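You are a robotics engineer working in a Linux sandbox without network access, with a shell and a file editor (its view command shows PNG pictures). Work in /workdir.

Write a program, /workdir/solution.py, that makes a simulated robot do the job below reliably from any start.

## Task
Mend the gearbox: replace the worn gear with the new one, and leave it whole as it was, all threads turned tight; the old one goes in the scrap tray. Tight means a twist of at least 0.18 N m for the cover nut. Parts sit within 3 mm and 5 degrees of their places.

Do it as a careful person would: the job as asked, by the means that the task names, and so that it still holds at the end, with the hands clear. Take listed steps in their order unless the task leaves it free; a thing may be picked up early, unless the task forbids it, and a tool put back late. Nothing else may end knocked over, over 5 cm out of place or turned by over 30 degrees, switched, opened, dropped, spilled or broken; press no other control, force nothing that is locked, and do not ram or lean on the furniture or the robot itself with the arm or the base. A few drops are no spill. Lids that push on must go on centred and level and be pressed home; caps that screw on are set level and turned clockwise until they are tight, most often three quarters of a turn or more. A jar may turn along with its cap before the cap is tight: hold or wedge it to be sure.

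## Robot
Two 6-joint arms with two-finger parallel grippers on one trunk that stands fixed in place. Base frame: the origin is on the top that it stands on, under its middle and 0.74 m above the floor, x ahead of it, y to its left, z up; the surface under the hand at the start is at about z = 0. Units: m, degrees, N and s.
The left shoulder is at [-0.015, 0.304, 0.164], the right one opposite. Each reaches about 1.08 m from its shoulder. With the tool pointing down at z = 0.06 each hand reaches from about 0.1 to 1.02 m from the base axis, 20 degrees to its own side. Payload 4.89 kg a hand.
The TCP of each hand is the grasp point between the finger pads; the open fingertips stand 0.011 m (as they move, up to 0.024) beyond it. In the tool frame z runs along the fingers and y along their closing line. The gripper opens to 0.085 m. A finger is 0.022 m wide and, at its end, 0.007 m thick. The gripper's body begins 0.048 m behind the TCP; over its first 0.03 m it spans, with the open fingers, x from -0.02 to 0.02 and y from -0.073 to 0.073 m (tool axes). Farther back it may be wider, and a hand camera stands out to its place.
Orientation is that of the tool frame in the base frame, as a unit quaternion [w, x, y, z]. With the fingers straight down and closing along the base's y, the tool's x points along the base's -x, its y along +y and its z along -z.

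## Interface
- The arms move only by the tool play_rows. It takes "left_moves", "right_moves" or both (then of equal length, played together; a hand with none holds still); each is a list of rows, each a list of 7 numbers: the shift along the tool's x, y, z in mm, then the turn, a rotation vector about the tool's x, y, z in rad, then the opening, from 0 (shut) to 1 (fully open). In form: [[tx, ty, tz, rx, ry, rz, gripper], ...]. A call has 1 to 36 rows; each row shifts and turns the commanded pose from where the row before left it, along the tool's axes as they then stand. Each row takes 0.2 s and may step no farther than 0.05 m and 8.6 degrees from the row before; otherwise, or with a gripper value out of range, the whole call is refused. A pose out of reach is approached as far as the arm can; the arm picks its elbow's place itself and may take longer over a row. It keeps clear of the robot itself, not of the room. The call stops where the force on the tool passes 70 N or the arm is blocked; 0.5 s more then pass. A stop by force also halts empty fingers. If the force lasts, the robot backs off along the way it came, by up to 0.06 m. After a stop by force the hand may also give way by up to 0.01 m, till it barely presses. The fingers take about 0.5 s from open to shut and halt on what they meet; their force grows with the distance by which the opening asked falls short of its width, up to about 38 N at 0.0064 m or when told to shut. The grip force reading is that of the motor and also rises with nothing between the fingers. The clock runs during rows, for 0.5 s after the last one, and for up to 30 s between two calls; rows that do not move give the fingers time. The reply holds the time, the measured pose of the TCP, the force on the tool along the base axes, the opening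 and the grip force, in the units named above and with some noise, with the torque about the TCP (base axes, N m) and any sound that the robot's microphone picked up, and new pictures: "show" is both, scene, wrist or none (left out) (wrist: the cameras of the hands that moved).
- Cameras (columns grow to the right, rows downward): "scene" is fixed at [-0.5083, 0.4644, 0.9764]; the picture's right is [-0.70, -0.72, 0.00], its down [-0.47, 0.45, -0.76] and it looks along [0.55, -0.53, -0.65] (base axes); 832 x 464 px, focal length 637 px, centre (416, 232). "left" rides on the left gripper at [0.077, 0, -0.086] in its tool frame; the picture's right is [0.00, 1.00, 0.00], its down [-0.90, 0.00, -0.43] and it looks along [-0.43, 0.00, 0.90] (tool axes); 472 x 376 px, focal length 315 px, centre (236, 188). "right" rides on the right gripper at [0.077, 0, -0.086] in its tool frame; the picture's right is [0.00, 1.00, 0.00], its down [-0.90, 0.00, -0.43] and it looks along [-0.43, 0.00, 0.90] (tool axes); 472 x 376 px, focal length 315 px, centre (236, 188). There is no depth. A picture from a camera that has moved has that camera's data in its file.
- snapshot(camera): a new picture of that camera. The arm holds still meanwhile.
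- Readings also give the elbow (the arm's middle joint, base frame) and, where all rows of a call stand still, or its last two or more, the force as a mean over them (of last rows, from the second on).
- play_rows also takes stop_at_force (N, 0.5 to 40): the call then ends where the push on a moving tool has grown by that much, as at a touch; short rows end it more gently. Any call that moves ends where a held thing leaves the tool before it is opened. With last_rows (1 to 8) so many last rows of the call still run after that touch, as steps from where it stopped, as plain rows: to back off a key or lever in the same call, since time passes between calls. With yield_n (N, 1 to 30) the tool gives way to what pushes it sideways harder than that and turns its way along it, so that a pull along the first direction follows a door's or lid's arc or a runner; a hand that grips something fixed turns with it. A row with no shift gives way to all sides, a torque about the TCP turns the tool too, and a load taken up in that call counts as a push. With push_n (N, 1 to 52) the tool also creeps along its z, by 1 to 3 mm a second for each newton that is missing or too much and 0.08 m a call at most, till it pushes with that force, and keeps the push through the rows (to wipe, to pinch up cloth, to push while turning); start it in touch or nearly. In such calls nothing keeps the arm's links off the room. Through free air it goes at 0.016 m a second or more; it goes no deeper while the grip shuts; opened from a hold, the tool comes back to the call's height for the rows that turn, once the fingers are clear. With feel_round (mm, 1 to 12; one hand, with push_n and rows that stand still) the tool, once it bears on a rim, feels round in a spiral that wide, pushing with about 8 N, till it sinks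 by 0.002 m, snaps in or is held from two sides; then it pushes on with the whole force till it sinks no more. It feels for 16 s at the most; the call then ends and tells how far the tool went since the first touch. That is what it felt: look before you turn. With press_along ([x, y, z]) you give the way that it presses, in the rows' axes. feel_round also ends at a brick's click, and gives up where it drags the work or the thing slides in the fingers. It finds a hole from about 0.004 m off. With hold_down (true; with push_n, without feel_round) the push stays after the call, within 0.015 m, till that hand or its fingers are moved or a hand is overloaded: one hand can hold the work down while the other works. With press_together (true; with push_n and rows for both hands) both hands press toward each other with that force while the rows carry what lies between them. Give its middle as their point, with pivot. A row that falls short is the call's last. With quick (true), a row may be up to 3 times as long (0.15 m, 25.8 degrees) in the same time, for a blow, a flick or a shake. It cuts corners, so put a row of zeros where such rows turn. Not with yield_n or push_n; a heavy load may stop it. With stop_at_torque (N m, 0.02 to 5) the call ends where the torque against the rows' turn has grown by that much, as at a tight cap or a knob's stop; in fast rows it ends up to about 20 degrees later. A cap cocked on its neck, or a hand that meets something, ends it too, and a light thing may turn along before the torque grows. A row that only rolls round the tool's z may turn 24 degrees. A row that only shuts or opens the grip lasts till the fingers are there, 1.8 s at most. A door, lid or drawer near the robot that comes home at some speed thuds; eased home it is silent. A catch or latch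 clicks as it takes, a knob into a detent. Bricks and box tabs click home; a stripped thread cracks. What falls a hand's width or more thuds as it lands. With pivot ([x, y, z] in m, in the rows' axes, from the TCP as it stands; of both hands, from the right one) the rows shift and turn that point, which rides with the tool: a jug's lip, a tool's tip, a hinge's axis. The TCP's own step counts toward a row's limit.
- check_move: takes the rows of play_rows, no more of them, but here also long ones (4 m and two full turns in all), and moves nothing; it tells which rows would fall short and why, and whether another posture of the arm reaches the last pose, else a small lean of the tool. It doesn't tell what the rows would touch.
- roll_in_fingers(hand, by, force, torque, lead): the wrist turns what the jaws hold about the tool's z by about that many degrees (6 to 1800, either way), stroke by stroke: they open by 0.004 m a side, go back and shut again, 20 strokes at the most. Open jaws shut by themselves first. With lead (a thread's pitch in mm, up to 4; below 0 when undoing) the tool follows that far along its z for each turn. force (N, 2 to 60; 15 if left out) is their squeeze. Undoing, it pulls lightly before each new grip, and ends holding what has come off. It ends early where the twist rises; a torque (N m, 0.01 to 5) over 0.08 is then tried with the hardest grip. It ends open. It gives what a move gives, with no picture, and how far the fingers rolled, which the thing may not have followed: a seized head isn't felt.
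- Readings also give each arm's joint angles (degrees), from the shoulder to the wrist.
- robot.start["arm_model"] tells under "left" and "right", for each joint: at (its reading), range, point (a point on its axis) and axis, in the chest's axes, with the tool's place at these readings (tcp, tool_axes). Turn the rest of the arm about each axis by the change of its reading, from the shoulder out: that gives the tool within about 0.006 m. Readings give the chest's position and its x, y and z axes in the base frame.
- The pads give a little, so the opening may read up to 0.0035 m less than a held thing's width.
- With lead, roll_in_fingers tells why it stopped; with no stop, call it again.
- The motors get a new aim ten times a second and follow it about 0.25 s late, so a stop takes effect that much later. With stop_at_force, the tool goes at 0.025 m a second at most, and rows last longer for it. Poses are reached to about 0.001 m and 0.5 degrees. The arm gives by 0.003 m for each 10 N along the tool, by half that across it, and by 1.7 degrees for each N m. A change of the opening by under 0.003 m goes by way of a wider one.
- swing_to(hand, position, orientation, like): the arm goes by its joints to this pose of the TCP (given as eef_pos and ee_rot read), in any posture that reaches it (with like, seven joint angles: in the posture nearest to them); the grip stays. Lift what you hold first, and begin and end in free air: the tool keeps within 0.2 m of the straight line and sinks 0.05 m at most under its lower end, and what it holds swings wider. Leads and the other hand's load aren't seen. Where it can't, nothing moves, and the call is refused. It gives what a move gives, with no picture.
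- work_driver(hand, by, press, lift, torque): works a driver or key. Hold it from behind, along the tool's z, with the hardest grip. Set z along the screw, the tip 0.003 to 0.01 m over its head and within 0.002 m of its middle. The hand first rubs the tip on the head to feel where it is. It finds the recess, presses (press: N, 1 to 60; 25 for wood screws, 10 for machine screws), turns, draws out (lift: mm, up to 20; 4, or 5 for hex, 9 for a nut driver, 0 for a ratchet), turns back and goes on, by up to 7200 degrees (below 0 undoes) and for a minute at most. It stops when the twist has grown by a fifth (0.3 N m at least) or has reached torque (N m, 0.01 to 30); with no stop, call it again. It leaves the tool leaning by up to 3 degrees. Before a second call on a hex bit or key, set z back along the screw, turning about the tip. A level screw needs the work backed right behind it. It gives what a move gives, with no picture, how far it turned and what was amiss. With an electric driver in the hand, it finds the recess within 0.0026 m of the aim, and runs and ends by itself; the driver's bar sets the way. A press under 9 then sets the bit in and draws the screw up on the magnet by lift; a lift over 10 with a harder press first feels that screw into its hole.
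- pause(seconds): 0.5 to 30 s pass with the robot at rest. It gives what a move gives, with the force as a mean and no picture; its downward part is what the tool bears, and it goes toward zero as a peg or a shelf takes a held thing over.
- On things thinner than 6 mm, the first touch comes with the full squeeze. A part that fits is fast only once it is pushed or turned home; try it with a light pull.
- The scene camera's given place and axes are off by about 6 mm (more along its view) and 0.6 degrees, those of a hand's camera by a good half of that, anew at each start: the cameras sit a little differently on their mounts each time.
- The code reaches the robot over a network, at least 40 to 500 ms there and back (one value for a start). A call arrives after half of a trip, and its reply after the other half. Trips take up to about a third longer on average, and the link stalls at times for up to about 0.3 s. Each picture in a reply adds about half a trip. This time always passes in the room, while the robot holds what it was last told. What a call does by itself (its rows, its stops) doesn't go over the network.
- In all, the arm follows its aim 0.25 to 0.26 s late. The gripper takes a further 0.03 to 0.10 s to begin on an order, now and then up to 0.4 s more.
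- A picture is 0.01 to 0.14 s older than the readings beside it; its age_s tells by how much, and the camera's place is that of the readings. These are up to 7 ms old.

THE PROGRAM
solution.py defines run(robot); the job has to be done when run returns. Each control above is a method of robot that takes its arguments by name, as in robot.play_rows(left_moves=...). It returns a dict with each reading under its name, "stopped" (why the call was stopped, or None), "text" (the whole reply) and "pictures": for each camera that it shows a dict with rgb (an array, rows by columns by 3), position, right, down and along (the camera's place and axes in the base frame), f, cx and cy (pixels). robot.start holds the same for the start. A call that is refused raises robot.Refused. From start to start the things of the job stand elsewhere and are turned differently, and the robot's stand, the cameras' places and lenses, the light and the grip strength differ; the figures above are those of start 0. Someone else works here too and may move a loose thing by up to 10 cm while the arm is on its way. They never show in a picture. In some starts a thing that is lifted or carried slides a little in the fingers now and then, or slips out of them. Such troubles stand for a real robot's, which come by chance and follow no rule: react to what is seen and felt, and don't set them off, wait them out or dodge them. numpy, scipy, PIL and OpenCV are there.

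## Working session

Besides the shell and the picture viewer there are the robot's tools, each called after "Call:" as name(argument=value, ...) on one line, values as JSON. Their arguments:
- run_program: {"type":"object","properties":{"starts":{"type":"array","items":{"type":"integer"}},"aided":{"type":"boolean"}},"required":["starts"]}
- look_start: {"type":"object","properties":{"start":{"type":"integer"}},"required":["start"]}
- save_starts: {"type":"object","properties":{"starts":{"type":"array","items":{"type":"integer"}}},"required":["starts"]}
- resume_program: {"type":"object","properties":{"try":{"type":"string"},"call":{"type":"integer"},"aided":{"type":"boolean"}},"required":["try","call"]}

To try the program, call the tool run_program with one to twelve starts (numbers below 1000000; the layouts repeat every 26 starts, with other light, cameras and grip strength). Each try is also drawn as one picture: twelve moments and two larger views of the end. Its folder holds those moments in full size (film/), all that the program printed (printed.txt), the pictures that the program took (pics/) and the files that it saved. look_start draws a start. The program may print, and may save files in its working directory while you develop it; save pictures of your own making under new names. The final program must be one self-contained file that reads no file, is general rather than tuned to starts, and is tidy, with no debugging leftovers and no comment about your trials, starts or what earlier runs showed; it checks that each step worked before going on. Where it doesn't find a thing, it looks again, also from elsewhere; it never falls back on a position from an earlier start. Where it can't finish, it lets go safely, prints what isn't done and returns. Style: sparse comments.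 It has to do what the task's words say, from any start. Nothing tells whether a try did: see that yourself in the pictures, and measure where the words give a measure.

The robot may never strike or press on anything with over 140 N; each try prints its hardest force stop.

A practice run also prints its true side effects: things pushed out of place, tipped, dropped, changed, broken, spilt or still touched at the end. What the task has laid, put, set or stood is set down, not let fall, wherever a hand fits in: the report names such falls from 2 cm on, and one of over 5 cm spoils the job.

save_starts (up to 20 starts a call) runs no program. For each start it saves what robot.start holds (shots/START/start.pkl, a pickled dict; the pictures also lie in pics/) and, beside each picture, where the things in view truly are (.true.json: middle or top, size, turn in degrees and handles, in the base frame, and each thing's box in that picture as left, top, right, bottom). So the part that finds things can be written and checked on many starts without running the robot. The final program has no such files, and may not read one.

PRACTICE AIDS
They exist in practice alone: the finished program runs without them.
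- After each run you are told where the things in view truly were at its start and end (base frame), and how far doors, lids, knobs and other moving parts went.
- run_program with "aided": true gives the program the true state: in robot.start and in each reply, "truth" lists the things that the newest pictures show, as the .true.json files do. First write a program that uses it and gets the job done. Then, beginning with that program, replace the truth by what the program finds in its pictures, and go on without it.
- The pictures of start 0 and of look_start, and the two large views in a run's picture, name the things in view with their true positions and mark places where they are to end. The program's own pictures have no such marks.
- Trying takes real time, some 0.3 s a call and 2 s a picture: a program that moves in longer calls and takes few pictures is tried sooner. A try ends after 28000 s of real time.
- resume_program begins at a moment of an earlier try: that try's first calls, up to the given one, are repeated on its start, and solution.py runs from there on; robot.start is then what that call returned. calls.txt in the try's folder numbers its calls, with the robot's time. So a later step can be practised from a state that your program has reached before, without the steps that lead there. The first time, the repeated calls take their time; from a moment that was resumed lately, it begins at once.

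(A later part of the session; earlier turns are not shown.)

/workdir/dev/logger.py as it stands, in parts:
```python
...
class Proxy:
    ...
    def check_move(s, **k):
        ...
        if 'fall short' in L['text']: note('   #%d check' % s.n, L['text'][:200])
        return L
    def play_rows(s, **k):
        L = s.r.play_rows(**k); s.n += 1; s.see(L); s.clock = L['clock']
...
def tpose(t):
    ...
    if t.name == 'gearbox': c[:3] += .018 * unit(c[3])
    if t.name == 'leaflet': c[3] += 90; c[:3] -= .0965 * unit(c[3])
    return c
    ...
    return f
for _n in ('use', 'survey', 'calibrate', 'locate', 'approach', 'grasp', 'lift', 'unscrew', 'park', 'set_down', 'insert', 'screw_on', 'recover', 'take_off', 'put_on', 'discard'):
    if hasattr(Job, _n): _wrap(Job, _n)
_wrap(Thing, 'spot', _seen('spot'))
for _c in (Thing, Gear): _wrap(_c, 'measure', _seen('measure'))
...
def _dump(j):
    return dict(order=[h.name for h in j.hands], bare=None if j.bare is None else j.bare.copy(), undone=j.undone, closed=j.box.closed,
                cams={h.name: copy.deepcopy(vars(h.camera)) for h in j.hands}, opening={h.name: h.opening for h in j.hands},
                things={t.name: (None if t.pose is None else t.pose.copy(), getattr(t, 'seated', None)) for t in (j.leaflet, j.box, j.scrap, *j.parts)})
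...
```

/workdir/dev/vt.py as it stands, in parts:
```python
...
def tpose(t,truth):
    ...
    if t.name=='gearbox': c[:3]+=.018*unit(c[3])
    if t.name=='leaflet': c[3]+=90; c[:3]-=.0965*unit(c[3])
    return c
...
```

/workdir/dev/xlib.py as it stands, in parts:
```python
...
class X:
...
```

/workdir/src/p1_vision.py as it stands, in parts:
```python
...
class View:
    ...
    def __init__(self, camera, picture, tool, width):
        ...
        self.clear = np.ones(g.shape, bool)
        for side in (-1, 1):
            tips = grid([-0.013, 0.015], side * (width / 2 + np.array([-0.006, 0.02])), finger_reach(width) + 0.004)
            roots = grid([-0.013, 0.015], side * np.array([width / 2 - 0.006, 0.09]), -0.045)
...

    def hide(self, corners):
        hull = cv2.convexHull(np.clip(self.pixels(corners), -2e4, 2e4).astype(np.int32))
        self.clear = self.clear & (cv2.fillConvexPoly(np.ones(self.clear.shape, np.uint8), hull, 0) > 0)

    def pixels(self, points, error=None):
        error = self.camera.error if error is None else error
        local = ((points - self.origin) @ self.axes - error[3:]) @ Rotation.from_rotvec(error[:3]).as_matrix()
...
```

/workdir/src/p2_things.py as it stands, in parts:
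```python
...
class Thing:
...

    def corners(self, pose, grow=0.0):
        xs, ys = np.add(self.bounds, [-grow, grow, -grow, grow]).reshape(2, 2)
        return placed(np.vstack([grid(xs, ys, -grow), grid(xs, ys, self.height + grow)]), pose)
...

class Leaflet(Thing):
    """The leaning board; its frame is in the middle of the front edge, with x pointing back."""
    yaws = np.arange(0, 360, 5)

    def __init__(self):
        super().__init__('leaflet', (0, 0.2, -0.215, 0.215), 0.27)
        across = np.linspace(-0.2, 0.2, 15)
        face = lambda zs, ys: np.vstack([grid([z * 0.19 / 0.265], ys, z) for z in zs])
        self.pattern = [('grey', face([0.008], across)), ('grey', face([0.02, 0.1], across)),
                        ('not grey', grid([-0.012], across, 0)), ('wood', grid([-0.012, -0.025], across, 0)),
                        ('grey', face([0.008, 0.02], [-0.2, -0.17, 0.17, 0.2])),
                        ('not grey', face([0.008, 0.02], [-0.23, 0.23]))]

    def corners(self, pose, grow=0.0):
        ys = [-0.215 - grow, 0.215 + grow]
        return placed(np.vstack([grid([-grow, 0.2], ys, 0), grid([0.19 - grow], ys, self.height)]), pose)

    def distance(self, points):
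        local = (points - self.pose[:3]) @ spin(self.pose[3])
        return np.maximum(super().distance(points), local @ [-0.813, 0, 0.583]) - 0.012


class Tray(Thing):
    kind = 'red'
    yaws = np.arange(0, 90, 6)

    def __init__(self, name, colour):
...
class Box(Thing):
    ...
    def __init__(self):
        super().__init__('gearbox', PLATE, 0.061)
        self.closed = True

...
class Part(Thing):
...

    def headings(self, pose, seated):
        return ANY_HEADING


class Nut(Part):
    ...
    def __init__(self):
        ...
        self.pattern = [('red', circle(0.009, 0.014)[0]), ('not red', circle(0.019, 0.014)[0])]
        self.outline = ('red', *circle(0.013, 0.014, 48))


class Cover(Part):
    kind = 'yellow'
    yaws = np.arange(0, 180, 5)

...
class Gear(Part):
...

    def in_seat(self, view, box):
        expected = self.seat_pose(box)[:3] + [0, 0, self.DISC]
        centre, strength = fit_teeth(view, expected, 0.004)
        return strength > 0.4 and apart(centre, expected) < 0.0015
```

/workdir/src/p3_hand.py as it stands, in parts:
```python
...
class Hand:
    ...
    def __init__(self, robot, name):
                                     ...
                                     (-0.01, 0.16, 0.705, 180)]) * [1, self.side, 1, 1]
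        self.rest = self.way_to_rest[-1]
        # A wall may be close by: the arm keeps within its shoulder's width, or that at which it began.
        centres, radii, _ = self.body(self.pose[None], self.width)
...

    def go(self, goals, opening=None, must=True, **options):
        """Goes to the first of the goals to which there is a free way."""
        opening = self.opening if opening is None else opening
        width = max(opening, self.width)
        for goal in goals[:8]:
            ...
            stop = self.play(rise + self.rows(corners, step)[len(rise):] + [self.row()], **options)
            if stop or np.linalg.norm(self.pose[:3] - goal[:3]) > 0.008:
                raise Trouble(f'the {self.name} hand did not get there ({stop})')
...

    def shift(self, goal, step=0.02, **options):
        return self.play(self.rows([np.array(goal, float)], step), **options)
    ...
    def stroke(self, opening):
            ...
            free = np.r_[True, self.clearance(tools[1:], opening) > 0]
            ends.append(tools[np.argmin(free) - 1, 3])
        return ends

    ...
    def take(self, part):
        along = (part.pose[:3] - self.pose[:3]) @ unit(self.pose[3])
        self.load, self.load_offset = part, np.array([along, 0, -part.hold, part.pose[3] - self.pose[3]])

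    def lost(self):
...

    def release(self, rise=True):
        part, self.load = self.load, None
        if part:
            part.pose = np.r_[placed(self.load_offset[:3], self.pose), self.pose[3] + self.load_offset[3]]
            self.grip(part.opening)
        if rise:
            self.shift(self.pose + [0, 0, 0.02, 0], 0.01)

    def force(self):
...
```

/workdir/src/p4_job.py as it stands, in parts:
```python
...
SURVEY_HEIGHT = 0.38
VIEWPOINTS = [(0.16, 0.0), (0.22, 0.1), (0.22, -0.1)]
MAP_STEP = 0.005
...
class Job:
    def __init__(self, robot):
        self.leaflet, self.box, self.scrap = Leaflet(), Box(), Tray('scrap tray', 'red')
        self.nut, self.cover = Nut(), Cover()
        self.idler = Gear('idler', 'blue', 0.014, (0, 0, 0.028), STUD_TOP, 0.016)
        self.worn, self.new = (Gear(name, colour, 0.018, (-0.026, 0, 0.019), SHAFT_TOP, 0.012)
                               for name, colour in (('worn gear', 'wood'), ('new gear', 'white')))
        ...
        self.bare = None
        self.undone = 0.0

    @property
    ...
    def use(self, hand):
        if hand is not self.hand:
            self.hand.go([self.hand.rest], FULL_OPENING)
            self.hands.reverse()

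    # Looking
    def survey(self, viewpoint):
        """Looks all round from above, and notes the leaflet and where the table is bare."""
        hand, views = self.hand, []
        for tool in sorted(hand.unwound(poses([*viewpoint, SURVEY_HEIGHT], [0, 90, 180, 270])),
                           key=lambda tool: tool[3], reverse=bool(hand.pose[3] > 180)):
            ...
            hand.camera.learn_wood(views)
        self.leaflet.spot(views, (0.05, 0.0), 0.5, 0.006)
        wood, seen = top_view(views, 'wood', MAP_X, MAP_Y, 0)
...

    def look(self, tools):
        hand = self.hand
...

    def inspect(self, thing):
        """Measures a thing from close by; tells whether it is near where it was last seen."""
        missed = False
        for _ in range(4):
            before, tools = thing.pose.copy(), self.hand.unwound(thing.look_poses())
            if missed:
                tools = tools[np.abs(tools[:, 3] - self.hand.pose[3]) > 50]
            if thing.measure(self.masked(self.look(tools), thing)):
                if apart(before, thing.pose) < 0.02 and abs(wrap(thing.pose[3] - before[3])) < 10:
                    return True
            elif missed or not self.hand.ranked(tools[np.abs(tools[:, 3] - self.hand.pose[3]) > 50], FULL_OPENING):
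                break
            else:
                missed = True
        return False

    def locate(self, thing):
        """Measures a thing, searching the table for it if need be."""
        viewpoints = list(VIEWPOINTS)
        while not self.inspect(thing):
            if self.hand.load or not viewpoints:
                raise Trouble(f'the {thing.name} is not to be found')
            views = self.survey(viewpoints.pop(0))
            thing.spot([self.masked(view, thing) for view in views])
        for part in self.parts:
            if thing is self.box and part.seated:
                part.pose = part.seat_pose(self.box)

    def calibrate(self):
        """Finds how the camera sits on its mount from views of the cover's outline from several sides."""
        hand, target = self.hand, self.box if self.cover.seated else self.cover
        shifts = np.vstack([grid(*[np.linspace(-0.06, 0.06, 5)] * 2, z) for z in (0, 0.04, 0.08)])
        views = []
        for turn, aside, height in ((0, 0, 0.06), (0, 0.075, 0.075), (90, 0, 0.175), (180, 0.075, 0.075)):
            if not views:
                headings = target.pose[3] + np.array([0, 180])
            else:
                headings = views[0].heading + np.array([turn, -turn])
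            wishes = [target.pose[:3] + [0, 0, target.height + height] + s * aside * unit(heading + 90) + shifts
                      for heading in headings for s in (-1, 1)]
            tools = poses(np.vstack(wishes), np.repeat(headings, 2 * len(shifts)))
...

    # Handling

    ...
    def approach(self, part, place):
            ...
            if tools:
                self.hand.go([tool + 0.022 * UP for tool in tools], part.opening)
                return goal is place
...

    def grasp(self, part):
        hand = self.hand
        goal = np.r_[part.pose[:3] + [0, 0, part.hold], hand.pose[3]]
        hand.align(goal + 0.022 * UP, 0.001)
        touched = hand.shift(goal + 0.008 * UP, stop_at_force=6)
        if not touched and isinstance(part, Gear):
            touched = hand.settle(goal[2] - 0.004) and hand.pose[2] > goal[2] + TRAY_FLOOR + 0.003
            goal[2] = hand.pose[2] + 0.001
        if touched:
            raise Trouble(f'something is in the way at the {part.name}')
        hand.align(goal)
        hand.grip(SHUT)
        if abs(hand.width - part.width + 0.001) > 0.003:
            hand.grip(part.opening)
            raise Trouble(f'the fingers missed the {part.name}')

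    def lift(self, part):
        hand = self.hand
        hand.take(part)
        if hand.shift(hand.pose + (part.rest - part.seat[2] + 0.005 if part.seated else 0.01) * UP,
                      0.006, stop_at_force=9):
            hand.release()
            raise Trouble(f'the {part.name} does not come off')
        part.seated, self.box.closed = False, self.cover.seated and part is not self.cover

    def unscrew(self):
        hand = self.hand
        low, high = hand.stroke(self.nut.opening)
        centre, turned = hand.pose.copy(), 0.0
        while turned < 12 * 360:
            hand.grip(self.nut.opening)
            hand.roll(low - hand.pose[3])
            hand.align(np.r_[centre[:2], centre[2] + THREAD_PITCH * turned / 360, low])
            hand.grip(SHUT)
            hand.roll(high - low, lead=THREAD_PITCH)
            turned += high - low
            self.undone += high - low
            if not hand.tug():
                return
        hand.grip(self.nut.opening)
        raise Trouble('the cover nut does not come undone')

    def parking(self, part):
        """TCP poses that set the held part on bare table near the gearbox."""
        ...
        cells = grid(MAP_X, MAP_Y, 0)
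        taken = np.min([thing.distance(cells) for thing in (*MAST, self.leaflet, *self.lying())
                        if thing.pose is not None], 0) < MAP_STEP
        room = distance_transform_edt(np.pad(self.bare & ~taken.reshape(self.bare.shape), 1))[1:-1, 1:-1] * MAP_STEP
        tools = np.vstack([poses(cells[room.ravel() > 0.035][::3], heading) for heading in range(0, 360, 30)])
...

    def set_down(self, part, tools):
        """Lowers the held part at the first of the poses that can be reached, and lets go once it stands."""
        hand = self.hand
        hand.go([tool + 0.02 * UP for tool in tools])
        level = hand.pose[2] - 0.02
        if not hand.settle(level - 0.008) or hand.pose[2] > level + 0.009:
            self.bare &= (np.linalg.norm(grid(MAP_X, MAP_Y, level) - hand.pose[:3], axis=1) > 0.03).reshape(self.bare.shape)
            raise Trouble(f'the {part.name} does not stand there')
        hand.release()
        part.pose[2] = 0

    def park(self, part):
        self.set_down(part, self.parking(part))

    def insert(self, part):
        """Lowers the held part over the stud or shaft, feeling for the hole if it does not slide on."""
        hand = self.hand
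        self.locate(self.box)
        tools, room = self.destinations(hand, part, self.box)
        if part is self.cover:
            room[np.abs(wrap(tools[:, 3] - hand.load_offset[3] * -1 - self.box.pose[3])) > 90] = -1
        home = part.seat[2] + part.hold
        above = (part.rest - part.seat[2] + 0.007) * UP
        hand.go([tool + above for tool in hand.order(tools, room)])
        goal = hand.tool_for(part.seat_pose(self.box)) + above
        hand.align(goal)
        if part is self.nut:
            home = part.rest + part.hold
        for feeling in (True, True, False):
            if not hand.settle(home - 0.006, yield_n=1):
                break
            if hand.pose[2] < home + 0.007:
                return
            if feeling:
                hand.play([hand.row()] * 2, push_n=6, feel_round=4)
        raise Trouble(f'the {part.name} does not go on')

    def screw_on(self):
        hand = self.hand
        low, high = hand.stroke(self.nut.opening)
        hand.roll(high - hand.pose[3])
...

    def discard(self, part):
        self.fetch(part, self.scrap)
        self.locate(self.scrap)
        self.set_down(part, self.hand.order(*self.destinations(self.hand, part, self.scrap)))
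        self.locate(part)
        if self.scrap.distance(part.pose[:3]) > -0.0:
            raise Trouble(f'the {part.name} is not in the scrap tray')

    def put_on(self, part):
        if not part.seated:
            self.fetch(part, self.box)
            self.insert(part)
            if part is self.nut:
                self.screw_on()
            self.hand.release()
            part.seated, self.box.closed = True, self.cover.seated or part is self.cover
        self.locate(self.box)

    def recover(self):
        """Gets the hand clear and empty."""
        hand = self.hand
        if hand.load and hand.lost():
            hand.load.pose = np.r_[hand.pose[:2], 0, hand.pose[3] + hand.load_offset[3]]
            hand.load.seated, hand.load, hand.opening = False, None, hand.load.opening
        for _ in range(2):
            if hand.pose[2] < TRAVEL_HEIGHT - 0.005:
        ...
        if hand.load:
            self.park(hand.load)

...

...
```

View /workdir/dev/a.png

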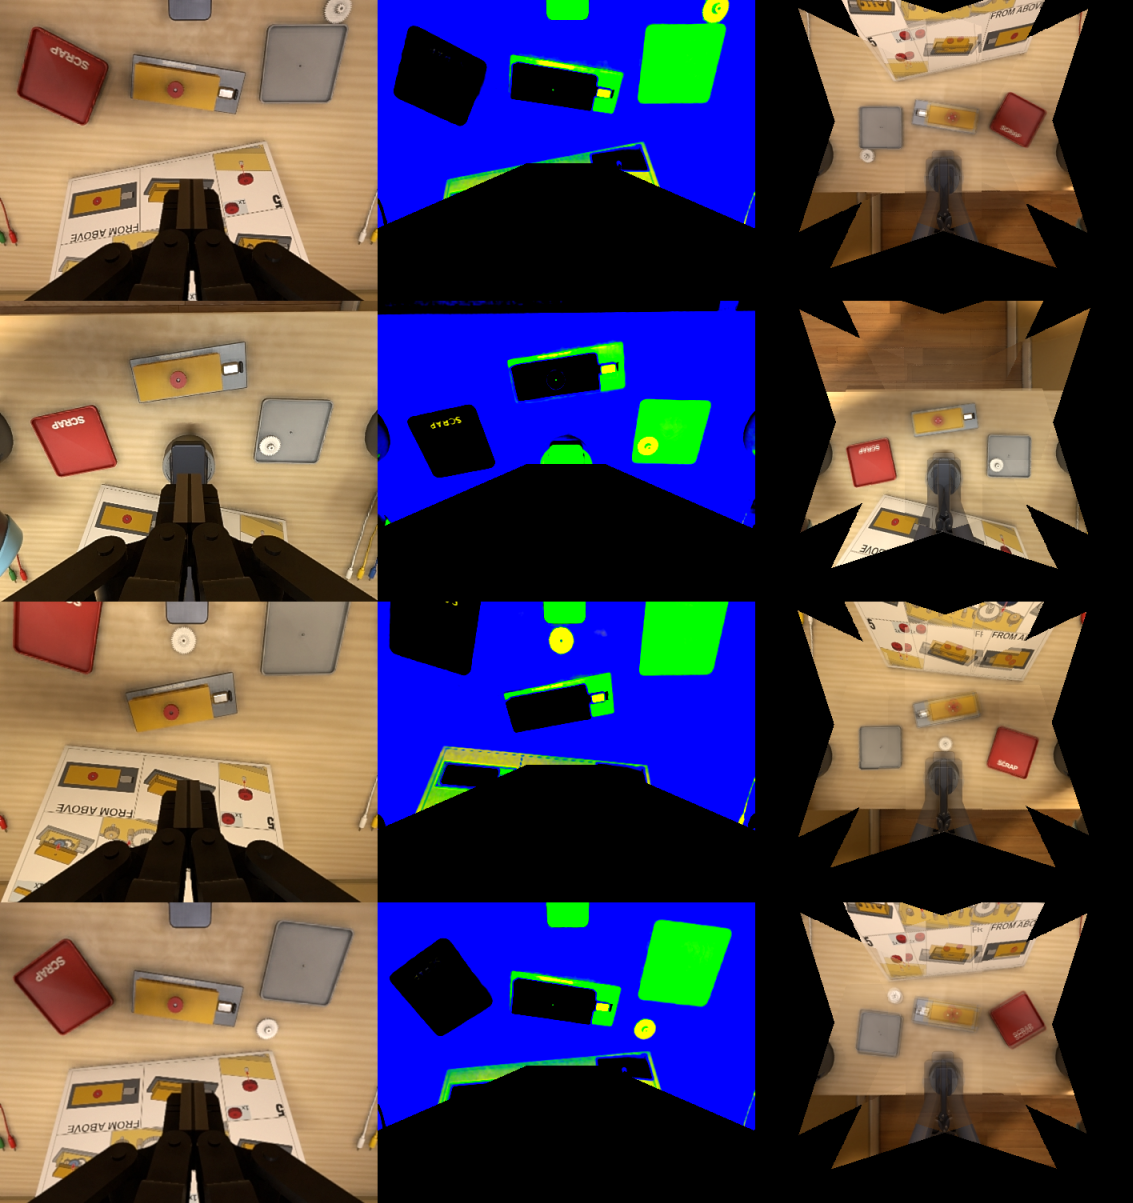

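```bash
cd /workdir && python3 - <<'EOF'
p='/workdir/src/p1_vision.py'; s=open(p).read()
i=s.index("        for side in (-1, 1):\n            tips"); j=s.index("    def hide(")
s=s[:i]+'''        jaw, tip = width / 2, finger_reach(width)
        for side in (-1, 1):
            sections = [grid([-x, x], side * np.array(ys), z) for x, ys, z in (
                (0.014, (jaw - 0.005, jaw + 0.013), tip + 0.005), (0.017, (jaw - 0.005, jaw + 0.03), tip - 0.035),
                (0.022, (jaw / 2 - 0.005, 0.085), -0.05))]
            for pair in (sections[:2], sections[1:]):
                self.hide(tcp + np.vstack(pair) @ CAMERA_AXES @ self.axes.T)

'''+s[j:]
open(p,'w').write(s)
p='/workdir/src/p2_things.py'; s=open(p).read()
i=s.index("        self.pattern = [('grey', face([0.008], across))"); j=s.index("    def corners(self, pose, grow=0.0):\n        ys = [-0.215")
s=s[:i]+'''        self.pattern = [('not wood', face([0.008], across)), ('wood', grid([-0.01], across, 0)),
                        ('not wood', face([0.008, 0.03, 0.06], [-0.2, -0.17, 0.17, 0.2])),
                        ('wood', face([0.008, 0.03, 0.06], [-0.225, 0.225]))]

'''+s[j:]
s=s.replace("    yaws = np.arange(0, 360, 5)\n\n    def __init__(self):\n        super().__init__('leaflet'","    yaws = np.arange(0, 360, 3)\n\n    def __init__(self):\n        super().__init__('leaflet'")
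open(p,'w').write(s)
EOF
./mk.sh; cd dev; cat > t5.py <<'EOF'
from vt import *
import vt,glob
_m=match
def m2(*a):
    r=_m(*a); m2.s=r[0]; return r
vt.match=m2
L=pickle.load(open('layouts.pkl','rb'))
for r in sys.argv[1:]:
    r=r.split('/')[-1]; s=int(r.split('start')[1]); d,V=load(r); V=V[:4]; j=job(s); out=[]
    if not V: continue
    for t in (j.leaflet,j.box,j.scrap,j.new):
        ok=t.spot(V,(.05,0),.5,.006) if t is j.leaflet else t.spot([j.masked(v,t) for v in V])
        tp=tpose(t,L[s%26])
        out.append('%s %.2f %s'%(t.name[:5],m2.s,mm(t.pose-tp)[[0,1,3]].round() if ok and tp is not None else mm(t.pose)))
    print(s,' | '.join(out))
ims=[]
d,V=load('013_start41')
for v in (V[1],V[5]): im=img(v); im[~v.clear]=im[~v.clear]//2+[0,0,100]; ims.append(im)
tile(ims,2)
EOF
python3 t5.py ../runs/014* ../runs/013_start41
```

```text
1150 solution.py
28 leafl 0.81 [11.  1.  0.] | gearb 0.90 [ -1.  -0. 359.] | scrap 0.95 [  3.  -1. 179.] | new g 0.91 [  -3.   -2. -166.]
32 leafl 0.81 [-118.  -18.    0.  165.] | gearb 0.88 [-1.  1.  2.] | scrap 0.93 [ -2.   3. -90.] | new g 0.93 [   1.   -1. -124.]
33 leafl 0.80 [-7.  3. -1.] | gearb 0.83 [ 2. -0. -2.] | scrap 0.93 [  3.  -3. -90.] | new g 0.88 [   2.    1. -102.]
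35 leafl 0.79 [  4.  -0. 360.] | gearb 0.92 [ -2.   3. 359.] | scrap 0.97 [ -0.   0. 180.] | new g 0.96 [-2.  2. 23.]
42 leafl 0.83 [  6.  -3. 360.] | gearb 0.80 [ -4.  -0. 358.] | scrap 0.92 [ 0.  3. 87.] | new g 0.86 [  2.  -7. -77.]
45 leafl 0.74 [7. 2. 0.] | gearb 0.87 [ -0.   1. 359.] | scrap 0.92 [-2. -2. 90.] | new g 0.89 [ 0. -1. 54.]
47 leafl 0.75 [-119. -294.  189.] | gearb 0.92 [ -2.   2. 362.] | scrap 0.26 None | new g 0.95 [-1.  3. 84.]
41 leafl 0.74 [-352.  196.   81.] | gearb 0.82 [  1.  -0. 359.] | scrap 0.89 [-0.  0. 87.] | new g 0.82 [  0.  -1. 123.]
```

View /workdir/dev/a.png

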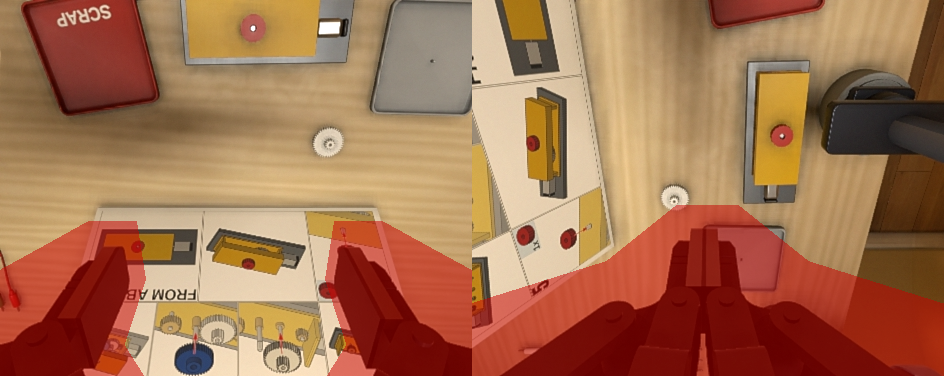

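```bash
cd /workdir && sed -i 's/(0.022, (jaw \/ 2 - 0.005, 0.085), -0.05))/(0.018, (jaw \/ 2 - 0.005, 0.078), -0.05))/; s/(0.017, (jaw - 0.005, jaw + 0.03), tip - 0.035)/(0.014, (jaw - 0.005, jaw + 0.025), tip - 0.035)/' src/p1_vision.py && ./mk.sh && cd dev && cat > t10.py <<'EOF'
from vt import *
np.set_printoptions(precision=2)
L=pickle.load(open('layouts.pkl','rb'))
across=np.linspace(-.2,.2,15); face=lambda zs,ys:np.vstack([grid([z*.19/.265],ys,z) for z in zs])
for r in sys.argv[1:]:
    r=r.split('/')[-1]; s=int(r.split('start')[1]); d,V=load(r); V=V[:4]; j=job(s); tp=tpose(j.leaflet,L[s%26])
    if not V or tp is None: continue
    def sh(c,P):
        t=n=0
        for v in V:
            px=v.pixels(placed(P,tp)); m=v.sees(px); t=t+m*v.sample(v.colour(c),px); n=n+m
        return '%.2f/%.1f'%((t/np.maximum(n,1)).sum()/max((n>0).sum(),1),(n>0).mean())
    print(s,[sh(c,P) for c,P in j.leaflet.pattern],'grey',[sh('grey',face([z],across)) for z in(.004,.008,.015,.03,.06,.1,.15)],'nw',[sh('not wood',face([z],across)) for z in(.004,.008,.015,.03,.06,.1,.15)])
EOF
python3 t10.py ../runs/014* ../runs/013_start41 | tr -d "',"
```

```text
1150 solution.py
28 [0.54/1.0 1.00/1.0 0.77/1.0 1.00/1.0] grey [0.32/1.0 0.58/1.0 0.60/1.0 0.67/1.0 0.40/1.0 0.89/1.0 0.47/0.3] nw [0.27/1.0 0.54/1.0 0.84/1.0 0.96/1.0 1.00/1.0 0.96/1.0 1.00/0.3]
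33 [0.76/1.0 0.80/1.0 0.78/1.0 1.00/1.0] grey [0.54/1.0 0.56/1.0 0.57/1.0 0.57/1.0 0.51/0.5 0.00/0.0 0.00/0.0] nw [0.57/1.0 0.76/1.0 0.90/1.0 0.92/1.0 0.94/0.5 0.00/0.0 0.00/0.0]
35 [0.58/1.0 1.00/1.0 0.64/1.0 1.00/1.0] grey [0.66/1.0 0.52/1.0 0.54/1.0 0.49/1.0 0.39/1.0 0.82/1.0 0.68/0.6] nw [0.69/1.0 0.58/1.0 0.82/1.0 0.79/1.0 0.95/1.0 0.91/1.0 0.79/0.6]
42 [0.77/1.0 1.00/1.0 0.76/1.0 1.00/1.0] grey [0.60/1.0 0.63/1.0 0.65/1.0 0.57/1.0 0.44/1.0 0.91/1.0 0.51/0.1] nw [0.61/1.0 0.77/1.0 0.86/1.0 0.81/1.0 0.96/1.0 0.99/1.0 0.50/0.1]
45 [0.60/1.0 1.00/1.0 0.79/1.0 1.00/1.0] grey [0.32/1.0 0.62/1.0 0.56/1.0 0.65/1.0 0.40/1.0 0.88/1.0 0.61/0.7] nw [0.22/1.0 0.60/1.0 0.75/1.0 0.91/1.0 0.92/1.0 0.94/1.0 0.88/0.7]
47 [0.44/1.0 1.00/1.0 0.70/1.0 1.00/1.0] grey [0.60/1.0 0.47/1.0 0.49/1.0 0.60/1.0 0.40/1.0 0.77/1.0 0.59/1.0] nw [0.50/1.0 0.44/1.0 0.63/1.0 0.81/1.0 0.94/1.0 0.87/1.0 0.80/1.0]
41 [0.74/1.0 1.00/1.0 0.78/0.3 1.00/0.5] grey [0.39/1.0 0.78/1.0 0.69/1.0 0.73/0.7 0.40/0.7 0.92/0.7 0.59/0.7] nw [0.35/1.0 0.74/1.0 0.84/1.0 0.92/0.7 0.95/0.7 0.98/0.7 0.89/0.7]
```

```bash
cd /workdir && python3 - <<'EOF'
p='/workdir/src/p2_things.py'; s=open(p).read()
i=s.index("        self.pattern = [('not wood', face([0.008], across))"); j=s.index("    def corners(self, pose, grow=0.0):\n        ys = [-0.215")
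s=s[:i]+'''        self.pattern = [('wood', grid([-0.002], across, 0)), ('not wood', face([0.015, 0.03], across)),
                        ('not wood', face([0.06], across)), ('grey', face([0.03, 0.1], across)),
                        ('not wood', face([0.03, 0.06], [-0.2, -0.17, 0.17, 0.2])),
                        ('wood', face([0.015, 0.03, 0.06], [-0.225, 0.225]))]

'''+s[j:]
open(p,'w').write(s)
EOF
./mk.sh; cd dev; python3 t5.py ../runs/014* ../runs/013_start41 | cut -d'|' -f1,3,4
```

```text
1151 solution.py
28 leafl 0.82 [-1.  7. -3.] | scrap 0.95 [  3.  -1. 179.] | new g 0.92 [  -3.   -2. -166.]
32 leafl 0.75 [-112.  -18.    0.  165.] | scrap 0.93 [ -2.   3. -90.] | new g 0.93 [   1.   -1. -124.]
33 leafl 0.71 [ -1. -63. -82.] | scrap 0.91 [  3.  -3. -90.] | new g 0.86 [   2.    1. -102.]
35 leafl 0.80 [ -2.   6. 357.] | scrap 0.96 [ -0.   0. 180.] | new g 0.96 [-2.  2. 23.]
42 leafl 0.81 [ -6.   3. 357.] | scrap 0.92 [ 0.  3. 87.] | new g 0.86 [  2.  -7. -77.]
45 leafl 0.80 [ 1.  8. -3.] | scrap 0.92 [-2. -2. 90.] | new g 0.89 [ 0. -1. 54.]
47 leafl 0.73 [-5.  6. -3.] | scrap 0.95 [ 1. -2. 90.] | new g 0.95 [-1.  3. 84.]
41 leafl 0.76 [ -4. -56.   3.] | scrap 0.89 [-0.  0. 87.] | new g 0.82 [  0.  -1. 123.]
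```

```bash
cd /workdir && python3 - <<'EOF'
p='/workdir/src/p2_things.py'; s=open(p).read()
i=s.index("class Leaflet"); j=s.index("class Tray")
s=s[:i]+'''class Leaflet(Thing):
    """The leaning board. It faces the work, so its frame is set well in front of it, with x pointing at it."""
    yaws = np.arange(0, 360, 3)
    FRONT, SLOPE = 0.2, 0.717

    def __init__(self):
        super().__init__('leaflet', (self.FRONT, self.FRONT + 0.2, -0.215, 0.215), 0.27)
        across = np.linspace(-0.2, 0.2, 15)
        self.pattern = [('wood', grid([self.FRONT - 0.007], across, 0)),
                        ('not wood', self.face([0.008, 0.015, 0.03], across)),
                        ('not wood', self.face([0.03, 0.06], [-0.2, -0.17, 0.17, 0.2])),
                        ('wood', self.face([0.015, 0.03, 0.06], [-0.225, 0.225])),
                        ('grey', self.face([0.015, 0.03, 0.1], across))]

    def face(self, heights, ys):
        return np.vstack([grid([self.FRONT + self.SLOPE * z], ys, z) for z in heights])

    def corners(self, pose, grow=0.0):
        return placed(self.face([0, self.height], [-0.215 - grow, 0.215 + grow]) - [grow, 0, 0], pose)

    def distance(self, points):
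        x, _, z = np.moveaxis((points - self.pose[:3]) @ spin(self.pose[3]), -1, 0)
        return np.maximum(super().distance(points), (self.FRONT + self.SLOPE * z - x) / np.hypot(1, self.SLOPE)) - 0.01


'''+s[j:]
open(p,'w').write(s)
p='/workdir/src/p4_job.py'; s=open(p).read()
s=s.replace("self.leaflet.spot(views, (0.05, 0.0), 0.5, 0.006)","self.leaflet.spot(views, span=0.2)")
s=s.replace("[(0.16, 0.0), (0.22, 0.1), (0.22, -0.1)]","[(0.16, -0.06), (0.26, 0.0), (0.14, -0.18)]")
s=s.replace("poses([*viewpoint, SURVEY_HEIGHT], [0, 90, 180, 270])","poses([x, hand.side * y, SURVEY_HEIGHT], [0, 90, 180, 270])")
s=s.replace("        hand, views = self.hand, []\n        for tool in sorted(","        hand, views, (x, y) = self.hand, [], viewpoint\n        for tool in sorted(")
s=s.replace("""            self.hand.go([self.hand.rest], FULL_OPENING)
            self.hands.reverse()
""","""            self.hand.retire()
            self.hands.reverse()
""")
s=s.replace("""        taken = np.min([thing.distance(cells) for thing in (*MAST, self.leaflet, *self.lying())
                        if thing.pose is not None], 0) < MAP_STEP
""","""        taken = np.min([thing.distance(cells) for thing in (self.leaflet, *self.lying()) if thing.pose is not None], 0) < 0.002
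""")
open(p,'w').write(s)
p='/workdir/src/p3_hand.py'; s=open(p).read()
s=s.replace('''        opening = self.opening if opening is None else opening
''','''        if self.resting:
            self.play(self.rows(self.way_to_rest[-2::-1]))
            self.resting = False
        opening = self.opening if opening is None else opening
''')
s=s.replace('''    def shift(self, goal''','''    def retire(self):
        self.go(self.way_to_rest[:1], FULL_OPENING)
        stop = self.play(self.rows(self.way_to_rest[1:]))
        self.resting = True
        if stop:
            raise Trouble(f'the {self.name} arm did not get out of the way ({stop})')

    def shift(self, goal''')
s=s.replace("self.rest = self.way_to_rest[-1]\n","self.rest, self.resting = self.way_to_rest[-1], False\n")
open(p,'w').write(s)
for p in ('/workdir/dev/vt.py','/workdir/dev/logger.py'):
    s=open(p).read(); s=s.replace("c[:3]-=.0965*unit","c[:3]-=.2965*unit").replace("c[:3] -= .0965 * unit","c[:3] -= .2965 * unit"); open(p,'w').write(s)
EOF
./mk.sh; cd dev; sed -i 's/t.spot(V,(.05,0),.5,.006)/t.spot(V,span=.2)/' t5.py; python3 t5.py ../runs/014* ../runs/013_start41 | cut -d'|' -f1,3,4
```

```text
1163 solution.py
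28 leafl 0.80 [ 3. 17. -3.] | scrap 0.95 [  3.  -1. 179.] | new g 0.92 [  -3.   -2. -166.]
32 leafl 0.73 [ 78. -68.   0. 165.] | scrap 0.93 [ -2.   3. -90.] | new g 0.93 [   1.   -1. -124.]
33 leafl 0.71 [ -3. -10.  -1.] | scrap 0.92 [  3.  -3. -90.] | new g 0.86 [   2.    1. -102.]
35 leafl 0.76 [  3.  15. 357.] | scrap 0.96 [ -0.   0. 180.] | new g 0.96 [-2.  2. 23.]
42 leafl 0.82 [  4.  17. 357.] | scrap 0.92 [ 0.  3. 87.] | new g 0.86 [  2.  -7. -77.]
45 leafl 0.77 [ 4. 17. -3.] | scrap 0.92 [-2. -2. 90.] | new g 0.89 [ 0. -1. 54.]
47 leafl 0.71 [ 3. 13. -3.] | scrap 0.95 [ 1. -2. 90.] | new g 0.95 [-1.  3. 84.]
41 leafl 0.73 [ 18. 116. 348.] | scrap 0.89 [-0.  0. 87.] | new g 0.82 [  0.  -1. 123.]
```

```bash
cd /workdir && python3 - <<'EOF'
p='/workdir/src/p1_vision.py'; s=open(p).read()
s=s.replace("""    def hide(self, corners):
        hull = cv2.convexHull(np.clip(self.pixels(corners), -2e4, 2e4).astype(np.int32))
        self.clear = self.clear & (cv2.fillConvexPoly(np.ones(self.clear.shape, np.uint8), hull, 0) > 0)
""","""    def hide(self, corners):
        corners = corners[(corners - self.origin) @ self.axes[:, 2] > 0.005]
        if len(corners) > 2:
            hull = cv2.convexHull(self.pixels(corners).astype(np.int32))
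            self.clear = self.clear & (cv2.fillConvexPoly(np.ones(self.clear.shape, np.uint8), hull, 0) > 0)
""")
open(p,'w').write(s)

p='/workdir/src/p2_things.py'; s=open(p).read()
s=s.replace("""        return placed(self.face([0, self.height], [-0.215 - grow, 0.215 + grow]) - [grow, 0, 0], pose)
""","""        return placed(self.face(np.linspace(0, self.height, 10), np.linspace(-0.215, 0.215, 9)), pose)
""")
s=s.replace("""    def __init__(self):
        super().__init__('gearbox', PLATE, 0.061)
        self.closed = True
""","""    def __init__(self, cover):
        super().__init__('gearbox', PLATE, 0.061)
        self.cover = cover
""")
s=s.replace("self.closed","self.cover.seated")
s=s.replace("""        self.outline = ('red', *circle(0.013, 0.014, 48))
""","""        self.outline = ('red', *circle(0.013, 0.014, 48))

    def in_seat(self, view, box):
        middle = self.seat_pose(box) + [0, 0, 0.003, 0]
        return view.sample(view.colour('red'), view.pixels(placed(self.pattern[0][1], middle))).mean() > 0.6
""")
s=s.replace("""    def headings(self, pose, seated):
        return pose[3] + np.array([0.0, 180.0])
""","""    def in_seat(self, view, box):
        expected = self.seat_pose(box)
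        pose, share = fit_outline([view], self.outline, expected)
        return share > 0.6 and apart(pose, expected) < 0.003 and abs(pose[3] - expected[3]) < 3

    def headings(self, pose, seated):
        return pose[3] + np.array([0.0, 180.0])
""")
open(p,'w').write(s)

p='/workdir/src/p3_hand.py'; s=open(p).read()
s=s.replace("""            ends.append(tools[np.argmin(free) - 1, 3])
""","""            ends.append(tools[max(np.argmin(free) - 2, 0), 3])
""")
s=s.replace("""        self.load, self.load_offset = part, np.array([along, 0, -part.hold, part.pose[3] - self.pose[3]])
""","""        turn = 180 * np.round((part.pose[3] - self.pose[3]) / 180)
        self.load, self.load_offset = part, np.array([along, 0, -part.hold, turn])
""")
s=s.replace("def go(self, goals, opening=None, must=True, **options):","def go(self, goals, opening=None, hover=0.0, must=True, **options):")
s=s.replace('''to which there is a free way."""''','''to which there is a free way, or stops that far above it."""''')
s=s.replace("""                continue
            step = 0.03""","""                continue
            corners[-1, 2] += hover
            step = 0.03""")
s=s.replace("np.linalg.norm(self.pose[:3] - goal[:3]) > 0.008","np.linalg.norm(self.pose[:3] - corners[-1, :3]) > 0.008")
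s=s.replace("""    def release(self, rise=True):
        part, self.load = self.load, None
        if part:
            part.pose = np.r_[placed(self.load_offset[:3], self.pose), self.pose[3] + self.load_offset[3]]
            self.grip(part.opening)
        if rise:
            self.shift(self.pose + [0, 0, 0.02, 0], 0.01)
""","""    def release(self):
        part, self.load = self.load, None
        part.pose = np.r_[placed(self.load_offset[:3], self.pose)[:2], 0, self.pose[3] + self.load_offset[3]]
        self.grip(part.opening)
""")
open(p,'w').write(s)

p='/workdir/src/p4_job.py'; s=open(p).read()
s=s.replace("""        self.leaflet, self.box, self.scrap = Leaflet(), Box(), Tray('scrap tray', 'red')
        self.nut, self.cover = Nut(), Cover()
""","""        self.nut, self.cover = Nut(), Cover()
        self.leaflet, self.box, self.scrap = Leaflet(), Box(self.cover), Tray('scrap tray', 'red')
""")
s=s.replace("        self.undone = 0.0\n","        self.missing = None\n        self.undone = 0.0\n")
i=s.index("    def look(self"); j=s.index("    # Handling")
s=s[:i]+'''    def inspect(self, thing):
        """Measures a thing from close by; gives the view, or None if it is not near where it was last seen."""
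        hand, misses = self.hand, 0
        opening = hand.opening if hand.load else FULL_OPENING
        for _ in range(4):
            before = thing.pose.copy()
            tools = hand.ranked(thing.look_poses(), max(opening, hand.width), hand.load)
            tools = [tool for tool in tools if not misses or abs(tool[3] - hand.pose[3]) > 50]
            if misses > 1 or not hand.go(tools, opening, must=False, show='wrist'):
                break
            view = hand.view()
            if not thing.measure(self.masked(view, thing)):
                misses += 1
            elif apart(before, thing.pose) < 0.02 and abs(wrap(thing.pose[3] - before[3])) < 10:
                return view
        return None

    def locate(self, thing):
        """Measures a thing, searching the table for it if need be; gives the view of it."""
        self.missing, viewpoints = thing, list(VIEWPOINTS)
        while (view := self.inspect(thing)) is None:
            if self.hand.load or not viewpoints:
                raise Trouble(f'the {thing.name} is not to be found')
            thing.spot([self.masked(view, thing) for view in self.survey(viewpoints.pop(0))])
        self.missing = None
        for part in self.parts:
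            if part.seated:
                part.pose = part.seat_pose(self.box)
        return view

    def calibrate(self):
        """Finds how the camera sits on its mount from views of the cover's outline from several sides."""
        hand, target = self.hand, self.box if self.cover.seated else self.cover
        shifts = np.vstack([grid(*[np.linspace(-0.06, 0.06, 5)] * 2, z) for z in (0, 0.04, 0.08)])
        costs = np.tile(np.linalg.norm(shifts, axis=1), 4) / 0.02
        views = []
        for turn, aside, height in ((0, 0, 0.11), (0, 0.075, 0.125), (90, 0, 0.22), (180, 0.075, 0.125)):
            headings = views[0].heading + np.array([turn, -turn]) if views else target.pose[3] + np.array([0, 180])
            wishes = [np.r_[target.pose[:2], height] + side * aside * unit(heading + 90) + shifts
                      for heading in headings for side in (-1, 1)]
            tools = hand.ranked(poses(np.vstack(wishes), np.repeat(headings, 2 * len(shifts))), FULL_OPENING, costs=costs)
            if hand.go(tools, FULL_OPENING, must=False, show='wrist'):
                views.append(self.masked(hand.view(), target))
        if len(views) > 2 and target.spot(views, target.pose, 0.06, 0.002):
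            pose, share = fit_outline(views, target.outline, target.pose, calibrate=True)
            if share > 0.7:
                target.pose, hand.camera.calibrated = pose, True
                return
        hand.camera.error = np.zeros(6)
        target.spot([self.masked(view, target) for view in self.survey(VIEWPOINTS[0])])
        raise Trouble(f'the {hand.name} camera could not be checked')

'''+s[j:]
s=s.replace("self.hand.go([tool + 0.022 * UP for tool in tools], part.opening)","self.hand.go(tools, part.opening, hover=0.022)")
i=s.index("    def grasp(self"); j=s.index("    def parking(")
s=s[:i]+'''    def grasp(self, part):
        hand = self.hand
        goal = np.r_[part.pose[:3] + [0, 0, part.hold], hand.pose[3]]
        blocked = hand.shift(goal + 0.008 * UP, stop_at_force=6)
        if not blocked and part.kind == 'gear':
            hand.align(goal + 0.008 * UP)
            blocked = hand.settle(goal[2] - 0.004, 3) and hand.pose[2] > goal[2] + TRAY_FLOOR + 0.003
        elif not blocked:
            hand.align(goal)
        if blocked:
            raise Trouble(f'something is in the way at the {part.name}')
        hand.grip(SHUT)
        if abs(hand.width - part.width + 0.001) > 0.003:
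            raise Trouble(f'the fingers missed the {part.name}')

    def lift(self, part):
        hand = self.hand
        hand.take(part)
        if hand.shift(hand.pose + (part.rest - part.seat[2] + 0.005 if part.seated else 0.01) * UP, stop_at_force=9):
            hand.release()
            raise Trouble(f'the {part.name} does not come off')
        part.seated = False

    def regrip(self, pose):
        hand = self.hand
        hand.grip(self.nut.opening)
        hand.roll(pose[3] - hand.pose[3])
        hand.align(pose)
        hand.grip(SHUT)
        if abs(hand.width - self.nut.width) > 0.004:
            raise Trouble('the fingers missed the cover nut')

    def unscrew(self):
        hand = self.hand
        low, high = hand.stroke(self.nut.opening)
        start = self.nut.pose[:3] + [0, 0, self.nut.hold]
        while self.undone < 15 * 360:
            self.regrip(np.r_[start, low] + THREAD_PITCH * min(self.undone / 360, 7) * UP)
            hand.roll(high - low, lead=THREAD_PITCH)
            self.undone += high - low
            if not hand.tug():
                return
        raise Trouble('the cover nut does not come undone')

'''+s[j:]
i=s.index("    def set_down(self"); j=s.index("    # Steps")
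s=s[:i]+'''    def set_down(self, part, tools):
        """Lowers the held part at the first of the poses that can be reached, and lets go once it stands."""
        hand = self.hand
        hand.go(tools, hover=0.02)
        level = hand.pose[2] - 0.02
        if not hand.settle(level - 0.008) or hand.pose[2] > level + 0.009:
            self.bare &= np.hypot(*np.meshgrid(MAP_X - hand.pose[0], MAP_Y - hand.pose[1], indexing='ij')) > 0.03
            raise Trouble(f'the {part.name} does not stand there')
        hand.release()

    def park(self, part):
        self.set_down(part, self.parking(part))

    def insert(self, part):
        """Lowers the held part over the stud or shaft, feeling for the hole if it does not slide on."""
        hand = self.hand
        self.locate(self.box)
        tools, room = self.destinations(hand, part, self.box)
        if part is self.cover:
            room[np.abs(wrap(tools[:, 3] + hand.load_offset[3] - self.box.pose[3])) > 90] = -1
        hover = part.rest - part.seat[2] + 0.007
        hand.go(hand.order(tools, room), hover=hover)
        hand.align(hand.tool_for(part.seat_pose(self.box)) + hover * UP)
        home = part.hold + (part.rest if part is self.nut else part.seat[2])
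        for feeling in (True, True, False):
            if not hand.settle(home - 0.009, yield_n=1):
                break
            if hand.pose[2] < home + 0.007:
                return
            if feeling:
                hand.play([hand.row()] * 2, push_n=6, feel_round=4)
        raise Trouble(f'the {part.name} does not go on')

    def start_thread(self):
        hand = self.hand
        low, high = hand.stroke(self.nut.opening)
        hand.roll(high - hand.pose[3])
        hand.roll(low - high, push_n=5)
        if not hand.tug():
            raise Trouble('the thread of the cover nut did not take')
        self.undone -= high - low

'''+s[j:]
i=s.index("    def discard(self"); j=s.index("    def run(self):")
s=s[:i]+'''    def discard(self, part):
        if part.seated or self.scrap.distance(part.pose[:3]) > -0.01:
            self.fetch(part, self.scrap)
            self.locate(self.scrap)
            self.set_down(part, self.hand.order(*self.destinations(self.hand, part, self.scrap)))
        self.locate(part)
        if self.scrap.distance(part.pose[:3]) > -0.01:
            raise Trouble(f'the {part.name} is not in the scrap tray')

    def put_on(self, part):
        if not part.seated:
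            self.fetch(part, self.box)
            self.insert(part)
            if part is self.nut:
                self.start_thread()
            self.hand.release()
            part.seated = True
        if not part.in_seat(self.locate(self.box), self.box):
            raise Trouble(f'the {part.name} is not in its seat')

    def tighten(self, nut):
        hand = self.hand
        self.approach(nut, None)
        start = nut.pose[:3] + [0, 0, nut.hold]
        hand.shift(np.r_[start, hand.pose[3]] + 0.008 * UP, stop_at_force=6)
        low, high = hand.stroke(nut.opening)
        while self.undone > -720:
            self.regrip(np.r_[start, high] + THREAD_PITCH * np.clip(self.undone / 360, 0, 7) * UP)
            stop = hand.roll(low - high, 23 if self.undone > 900 else 6, lead=THREAD_PITCH, stop_at_torque=TIGHT)
            self.undone -= high - hand.pose[3]
            if stop:
                hand.grip(nut.opening)
                return
        raise Trouble('the cover nut does not get tight')

    def recover(self):
        """Gets the hand clear and empty, and looks for what went missing."""
        hand, part = self.hand, self.hand.load
        if part and hand.lost():
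            hand.release()
            part.seated = False
        elif not part and hand.opening == SHUT and hand.pose[2] < TRAVEL_HEIGHT:
            hand.grip(min(hand.width + 0.014, FULL_OPENING))
        if hand.pose[2] < TRAVEL_HEIGHT - 0.005:
            hand.shift(np.r_[hand.pose[:2], TRAVEL_HEIGHT, hand.pose[3]], stop_at_force=9)
        if hand.load:
            self.park(part)
        if self.missing:
            self.locate(self.missing)

    def attempt(self, step, *args):
        for tries in range(6):
            try:
                if tries:
                    self.recover()
                return step(*args)
            except Trouble as trouble:
                print(f'Trouble: {trouble}.')
        raise Trouble('giving up')

'''+s[j:]
s=s.replace("        try:\n            while steps:","        steps += [('tighten the cover nut', self.tighten, self.nut)]\n        try:\n            while steps:")
open(p,'w').write(s)
p='/workdir/dev/logger.py'; s=open(p).read()
s=s.replace("'screw_on', 'recover', 'take_off', 'put_on', 'discard')","'start_thread', 'recover')").replace(" closed=j.box.closed,","")
s=s.replace("opening={h.name: h.opening for h in j.hands}","opening={h.name: (h.opening, h.span, h.resting) for h in j.hands}")
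s=s.replace("_wrap(Thing, 'spot'","for _c in (Nut, Cover, Gear): _wrap(_c, 'in_seat', lambda t, r, *a: note('  > in_seat', t.name, r))\n_wrap(Thing, 'spot'")
s=s.replace("        return L\ndef _wrap","        if 'leant' in ex or 'blocked' in ex: print('LEAN', s.n, ex[:120])\n        return L\ndef _wrap")
open(p,'w').write(s)
EOF
cat > dev/m2.py <<'EOF'
TIGHT = 0.08
def main(job):
    job.run()
    h = job.hand
    if not job.nut.seated or apart(h.pose, job.box.pose) > .005 or h.pose[2] > .09: return
    low, high = h.stroke(.04)
    job.regrip(np.r_[job.box.pose[:2], .074, high])
    out = []
    for i in range(30):
        h.play([h.row(turn=(0, 0, np.radians(4)))] + [h.row()] * 2)
        out.append('%.0f:%.2f' % (high - h.pose[3], h.reply[h.name + '_ft_torque'][2]))
        if abs(h.reply[h.name + '_ft_torque'][2]) > .6: break
    print(' '.join(out))
    h.grip(.04); job.locate(job.box)
EOF
./mk.sh dev/m2.py
```

```text
1188 solution.py
```

Call:
run_program(starts=[46,33], aided=true)

```text
start 46: the program ran to its end; ended at 205 s after 120 calls; force stops 0; side effects: gear second is still touched; picture: runs/015_start46/film.png
truly, at the start (base frame, m): gearbox housing middle [0.224, -0.017, 0.029], turned -89.0 degrees; new gear middle [0.09, 0.208, 0.009], turned 118.0 degrees; gearbox cover middle [0.224, -0.035, 0.04], turned -89.0 degrees; cover nut middle [0.224, -0.035, 0.054], turned -89.0 degrees; scrap tray top [0.187, -0.21, 0.004], turned -92.0 degrees; gearbox leaflet middle [0.444, -0.025, 0.133], turned -99.0 degrees; white jack plug middle [0.538, 0.411, 0.006], turned -90.0 degrees; red jack plug middle [0.538, -0.431, 0.006], turned -90.0 degrees; yellow jack plug middle [0.538, 0.441, 0.006], turned -90.0 degrees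; green jack plug middle [0.538, -0.459, 0.006], turned -90.0 degrees; blue jack plug middle [0.538, 0.471, 0.006], turned -90.0 degrees; white patch lead middle [0.385, 0.41, 0.003]; yellow patch lead middle [0.385, 0.44, 0.003]; red patch lead middle [0.385, -0.43, 0.003]; green patch lead middle [0.385, -0.46, 0.003]; blue patch lead middle [0.385, 0.47, 0.003]
truly, at the end (base frame, m): gearbox housing middle [0.224, -0.016, 0.029], turned -90.0 degrees; new gear middle [0.09, 0.208, 0.009], turned 118.0 degrees; idler gear middle [0.224, -0.035, 0.074], turned -90.0 degrees; gearbox cover middle [0.09, 0.087, 0.008], turned -60.0 degrees; cover nut middle [0.133, -0.042, 0.007], turned -36.0 degrees; worn gear middle [0.224, -0.008, 0.028], turned -90.0 degrees; scrap tray top [0.187, -0.21, 0.004], turned -92.0 degrees; scrap tray middle [0.187, -0.21, 0.006], turned -92.0 degrees; gearbox leaflet middle [0.444, -0.025, 0.133], turned -99.0 degrees; spares tray middle [0.184, 0.183, 0.006], turned -77.0 degrees; red jack plug middle [0.232, -0.431, 0.006], turned -90.0 degrees; green jack plug middle [0.232, -0.459, 0.006], turned -90.0 degrees; red patch lead middle [0.385, -0.43, 0.003]
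Trouble: the right hand has no free way.
Trouble: the right hand has no free way.
Trouble: the right hand has no free way.
Trouble: the right hand has no free way.
Trouble: the right hand has no free way.
Trouble: the right hand has no free way.
Not done: take off the idler; put the worn gear in the scrap tray; put on the new gear; put on the idler; put on the cover; put on the cover nut; tighten the cover nut.
clock 205.0 calls 120 cpu 64

start 33: the program ran to its end; ended at 441 s after 221 calls; force stops 0; side effects: none; picture: runs/015_start33/film.png
truly, at the start (base frame, m): gearbox housing middle [0.129, 0.007, 0.029], turned 107.0 degrees; new gear middle [0.016, -0.241, 0.013], turned 102.0 degrees; gearbox cover middle [0.124, 0.024, 0.04], turned 107.0 degrees; cover nut middle [0.124, 0.024, 0.054], turned 107.0 degrees; scrap tray top [0.023, 0.227, 0.004], turned 114.0 degrees
truly, at the end (base frame, m): gearbox housing middle [0.129, 0.007, 0.029], turned 107.0 degrees; new gear middle [0.016, -0.241, 0.013], turned 102.0 degrees; gearbox cover middle [0.124, 0.024, 0.04], turned 107.0 degrees; cover nut middle [0.124, 0.024, 0.054], turned 107.0 degrees; scrap tray top [0.023, 0.227, 0.004], turned 114.0 degrees; spares tray middle [0.038, -0.199, 0.006], turned 92.0 degrees; scrap tray middle [0.023, 0.227, 0.006], turned 114.0 degrees; gearbox leaflet middle [-0.231, -0.011, 0.133], turned 91.0 degrees
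Trouble: the gearbox is not to be found.
Trouble: the gearbox is not to be found.
Trouble: the gearbox is not to be found.
Trouble: the gearbox is not to be found.
Trouble: the gearbox is not to be found.
Trouble: the gearbox is not to be found.
Not done: take off the cover nut; take off the cover; take off the idler; put the worn gear in the scrap tray; put on the new gear; put on the idler; put on the cover; put on the cover nut; tighten the cover nut.
clock 440.9 calls 221 cpu 64
```

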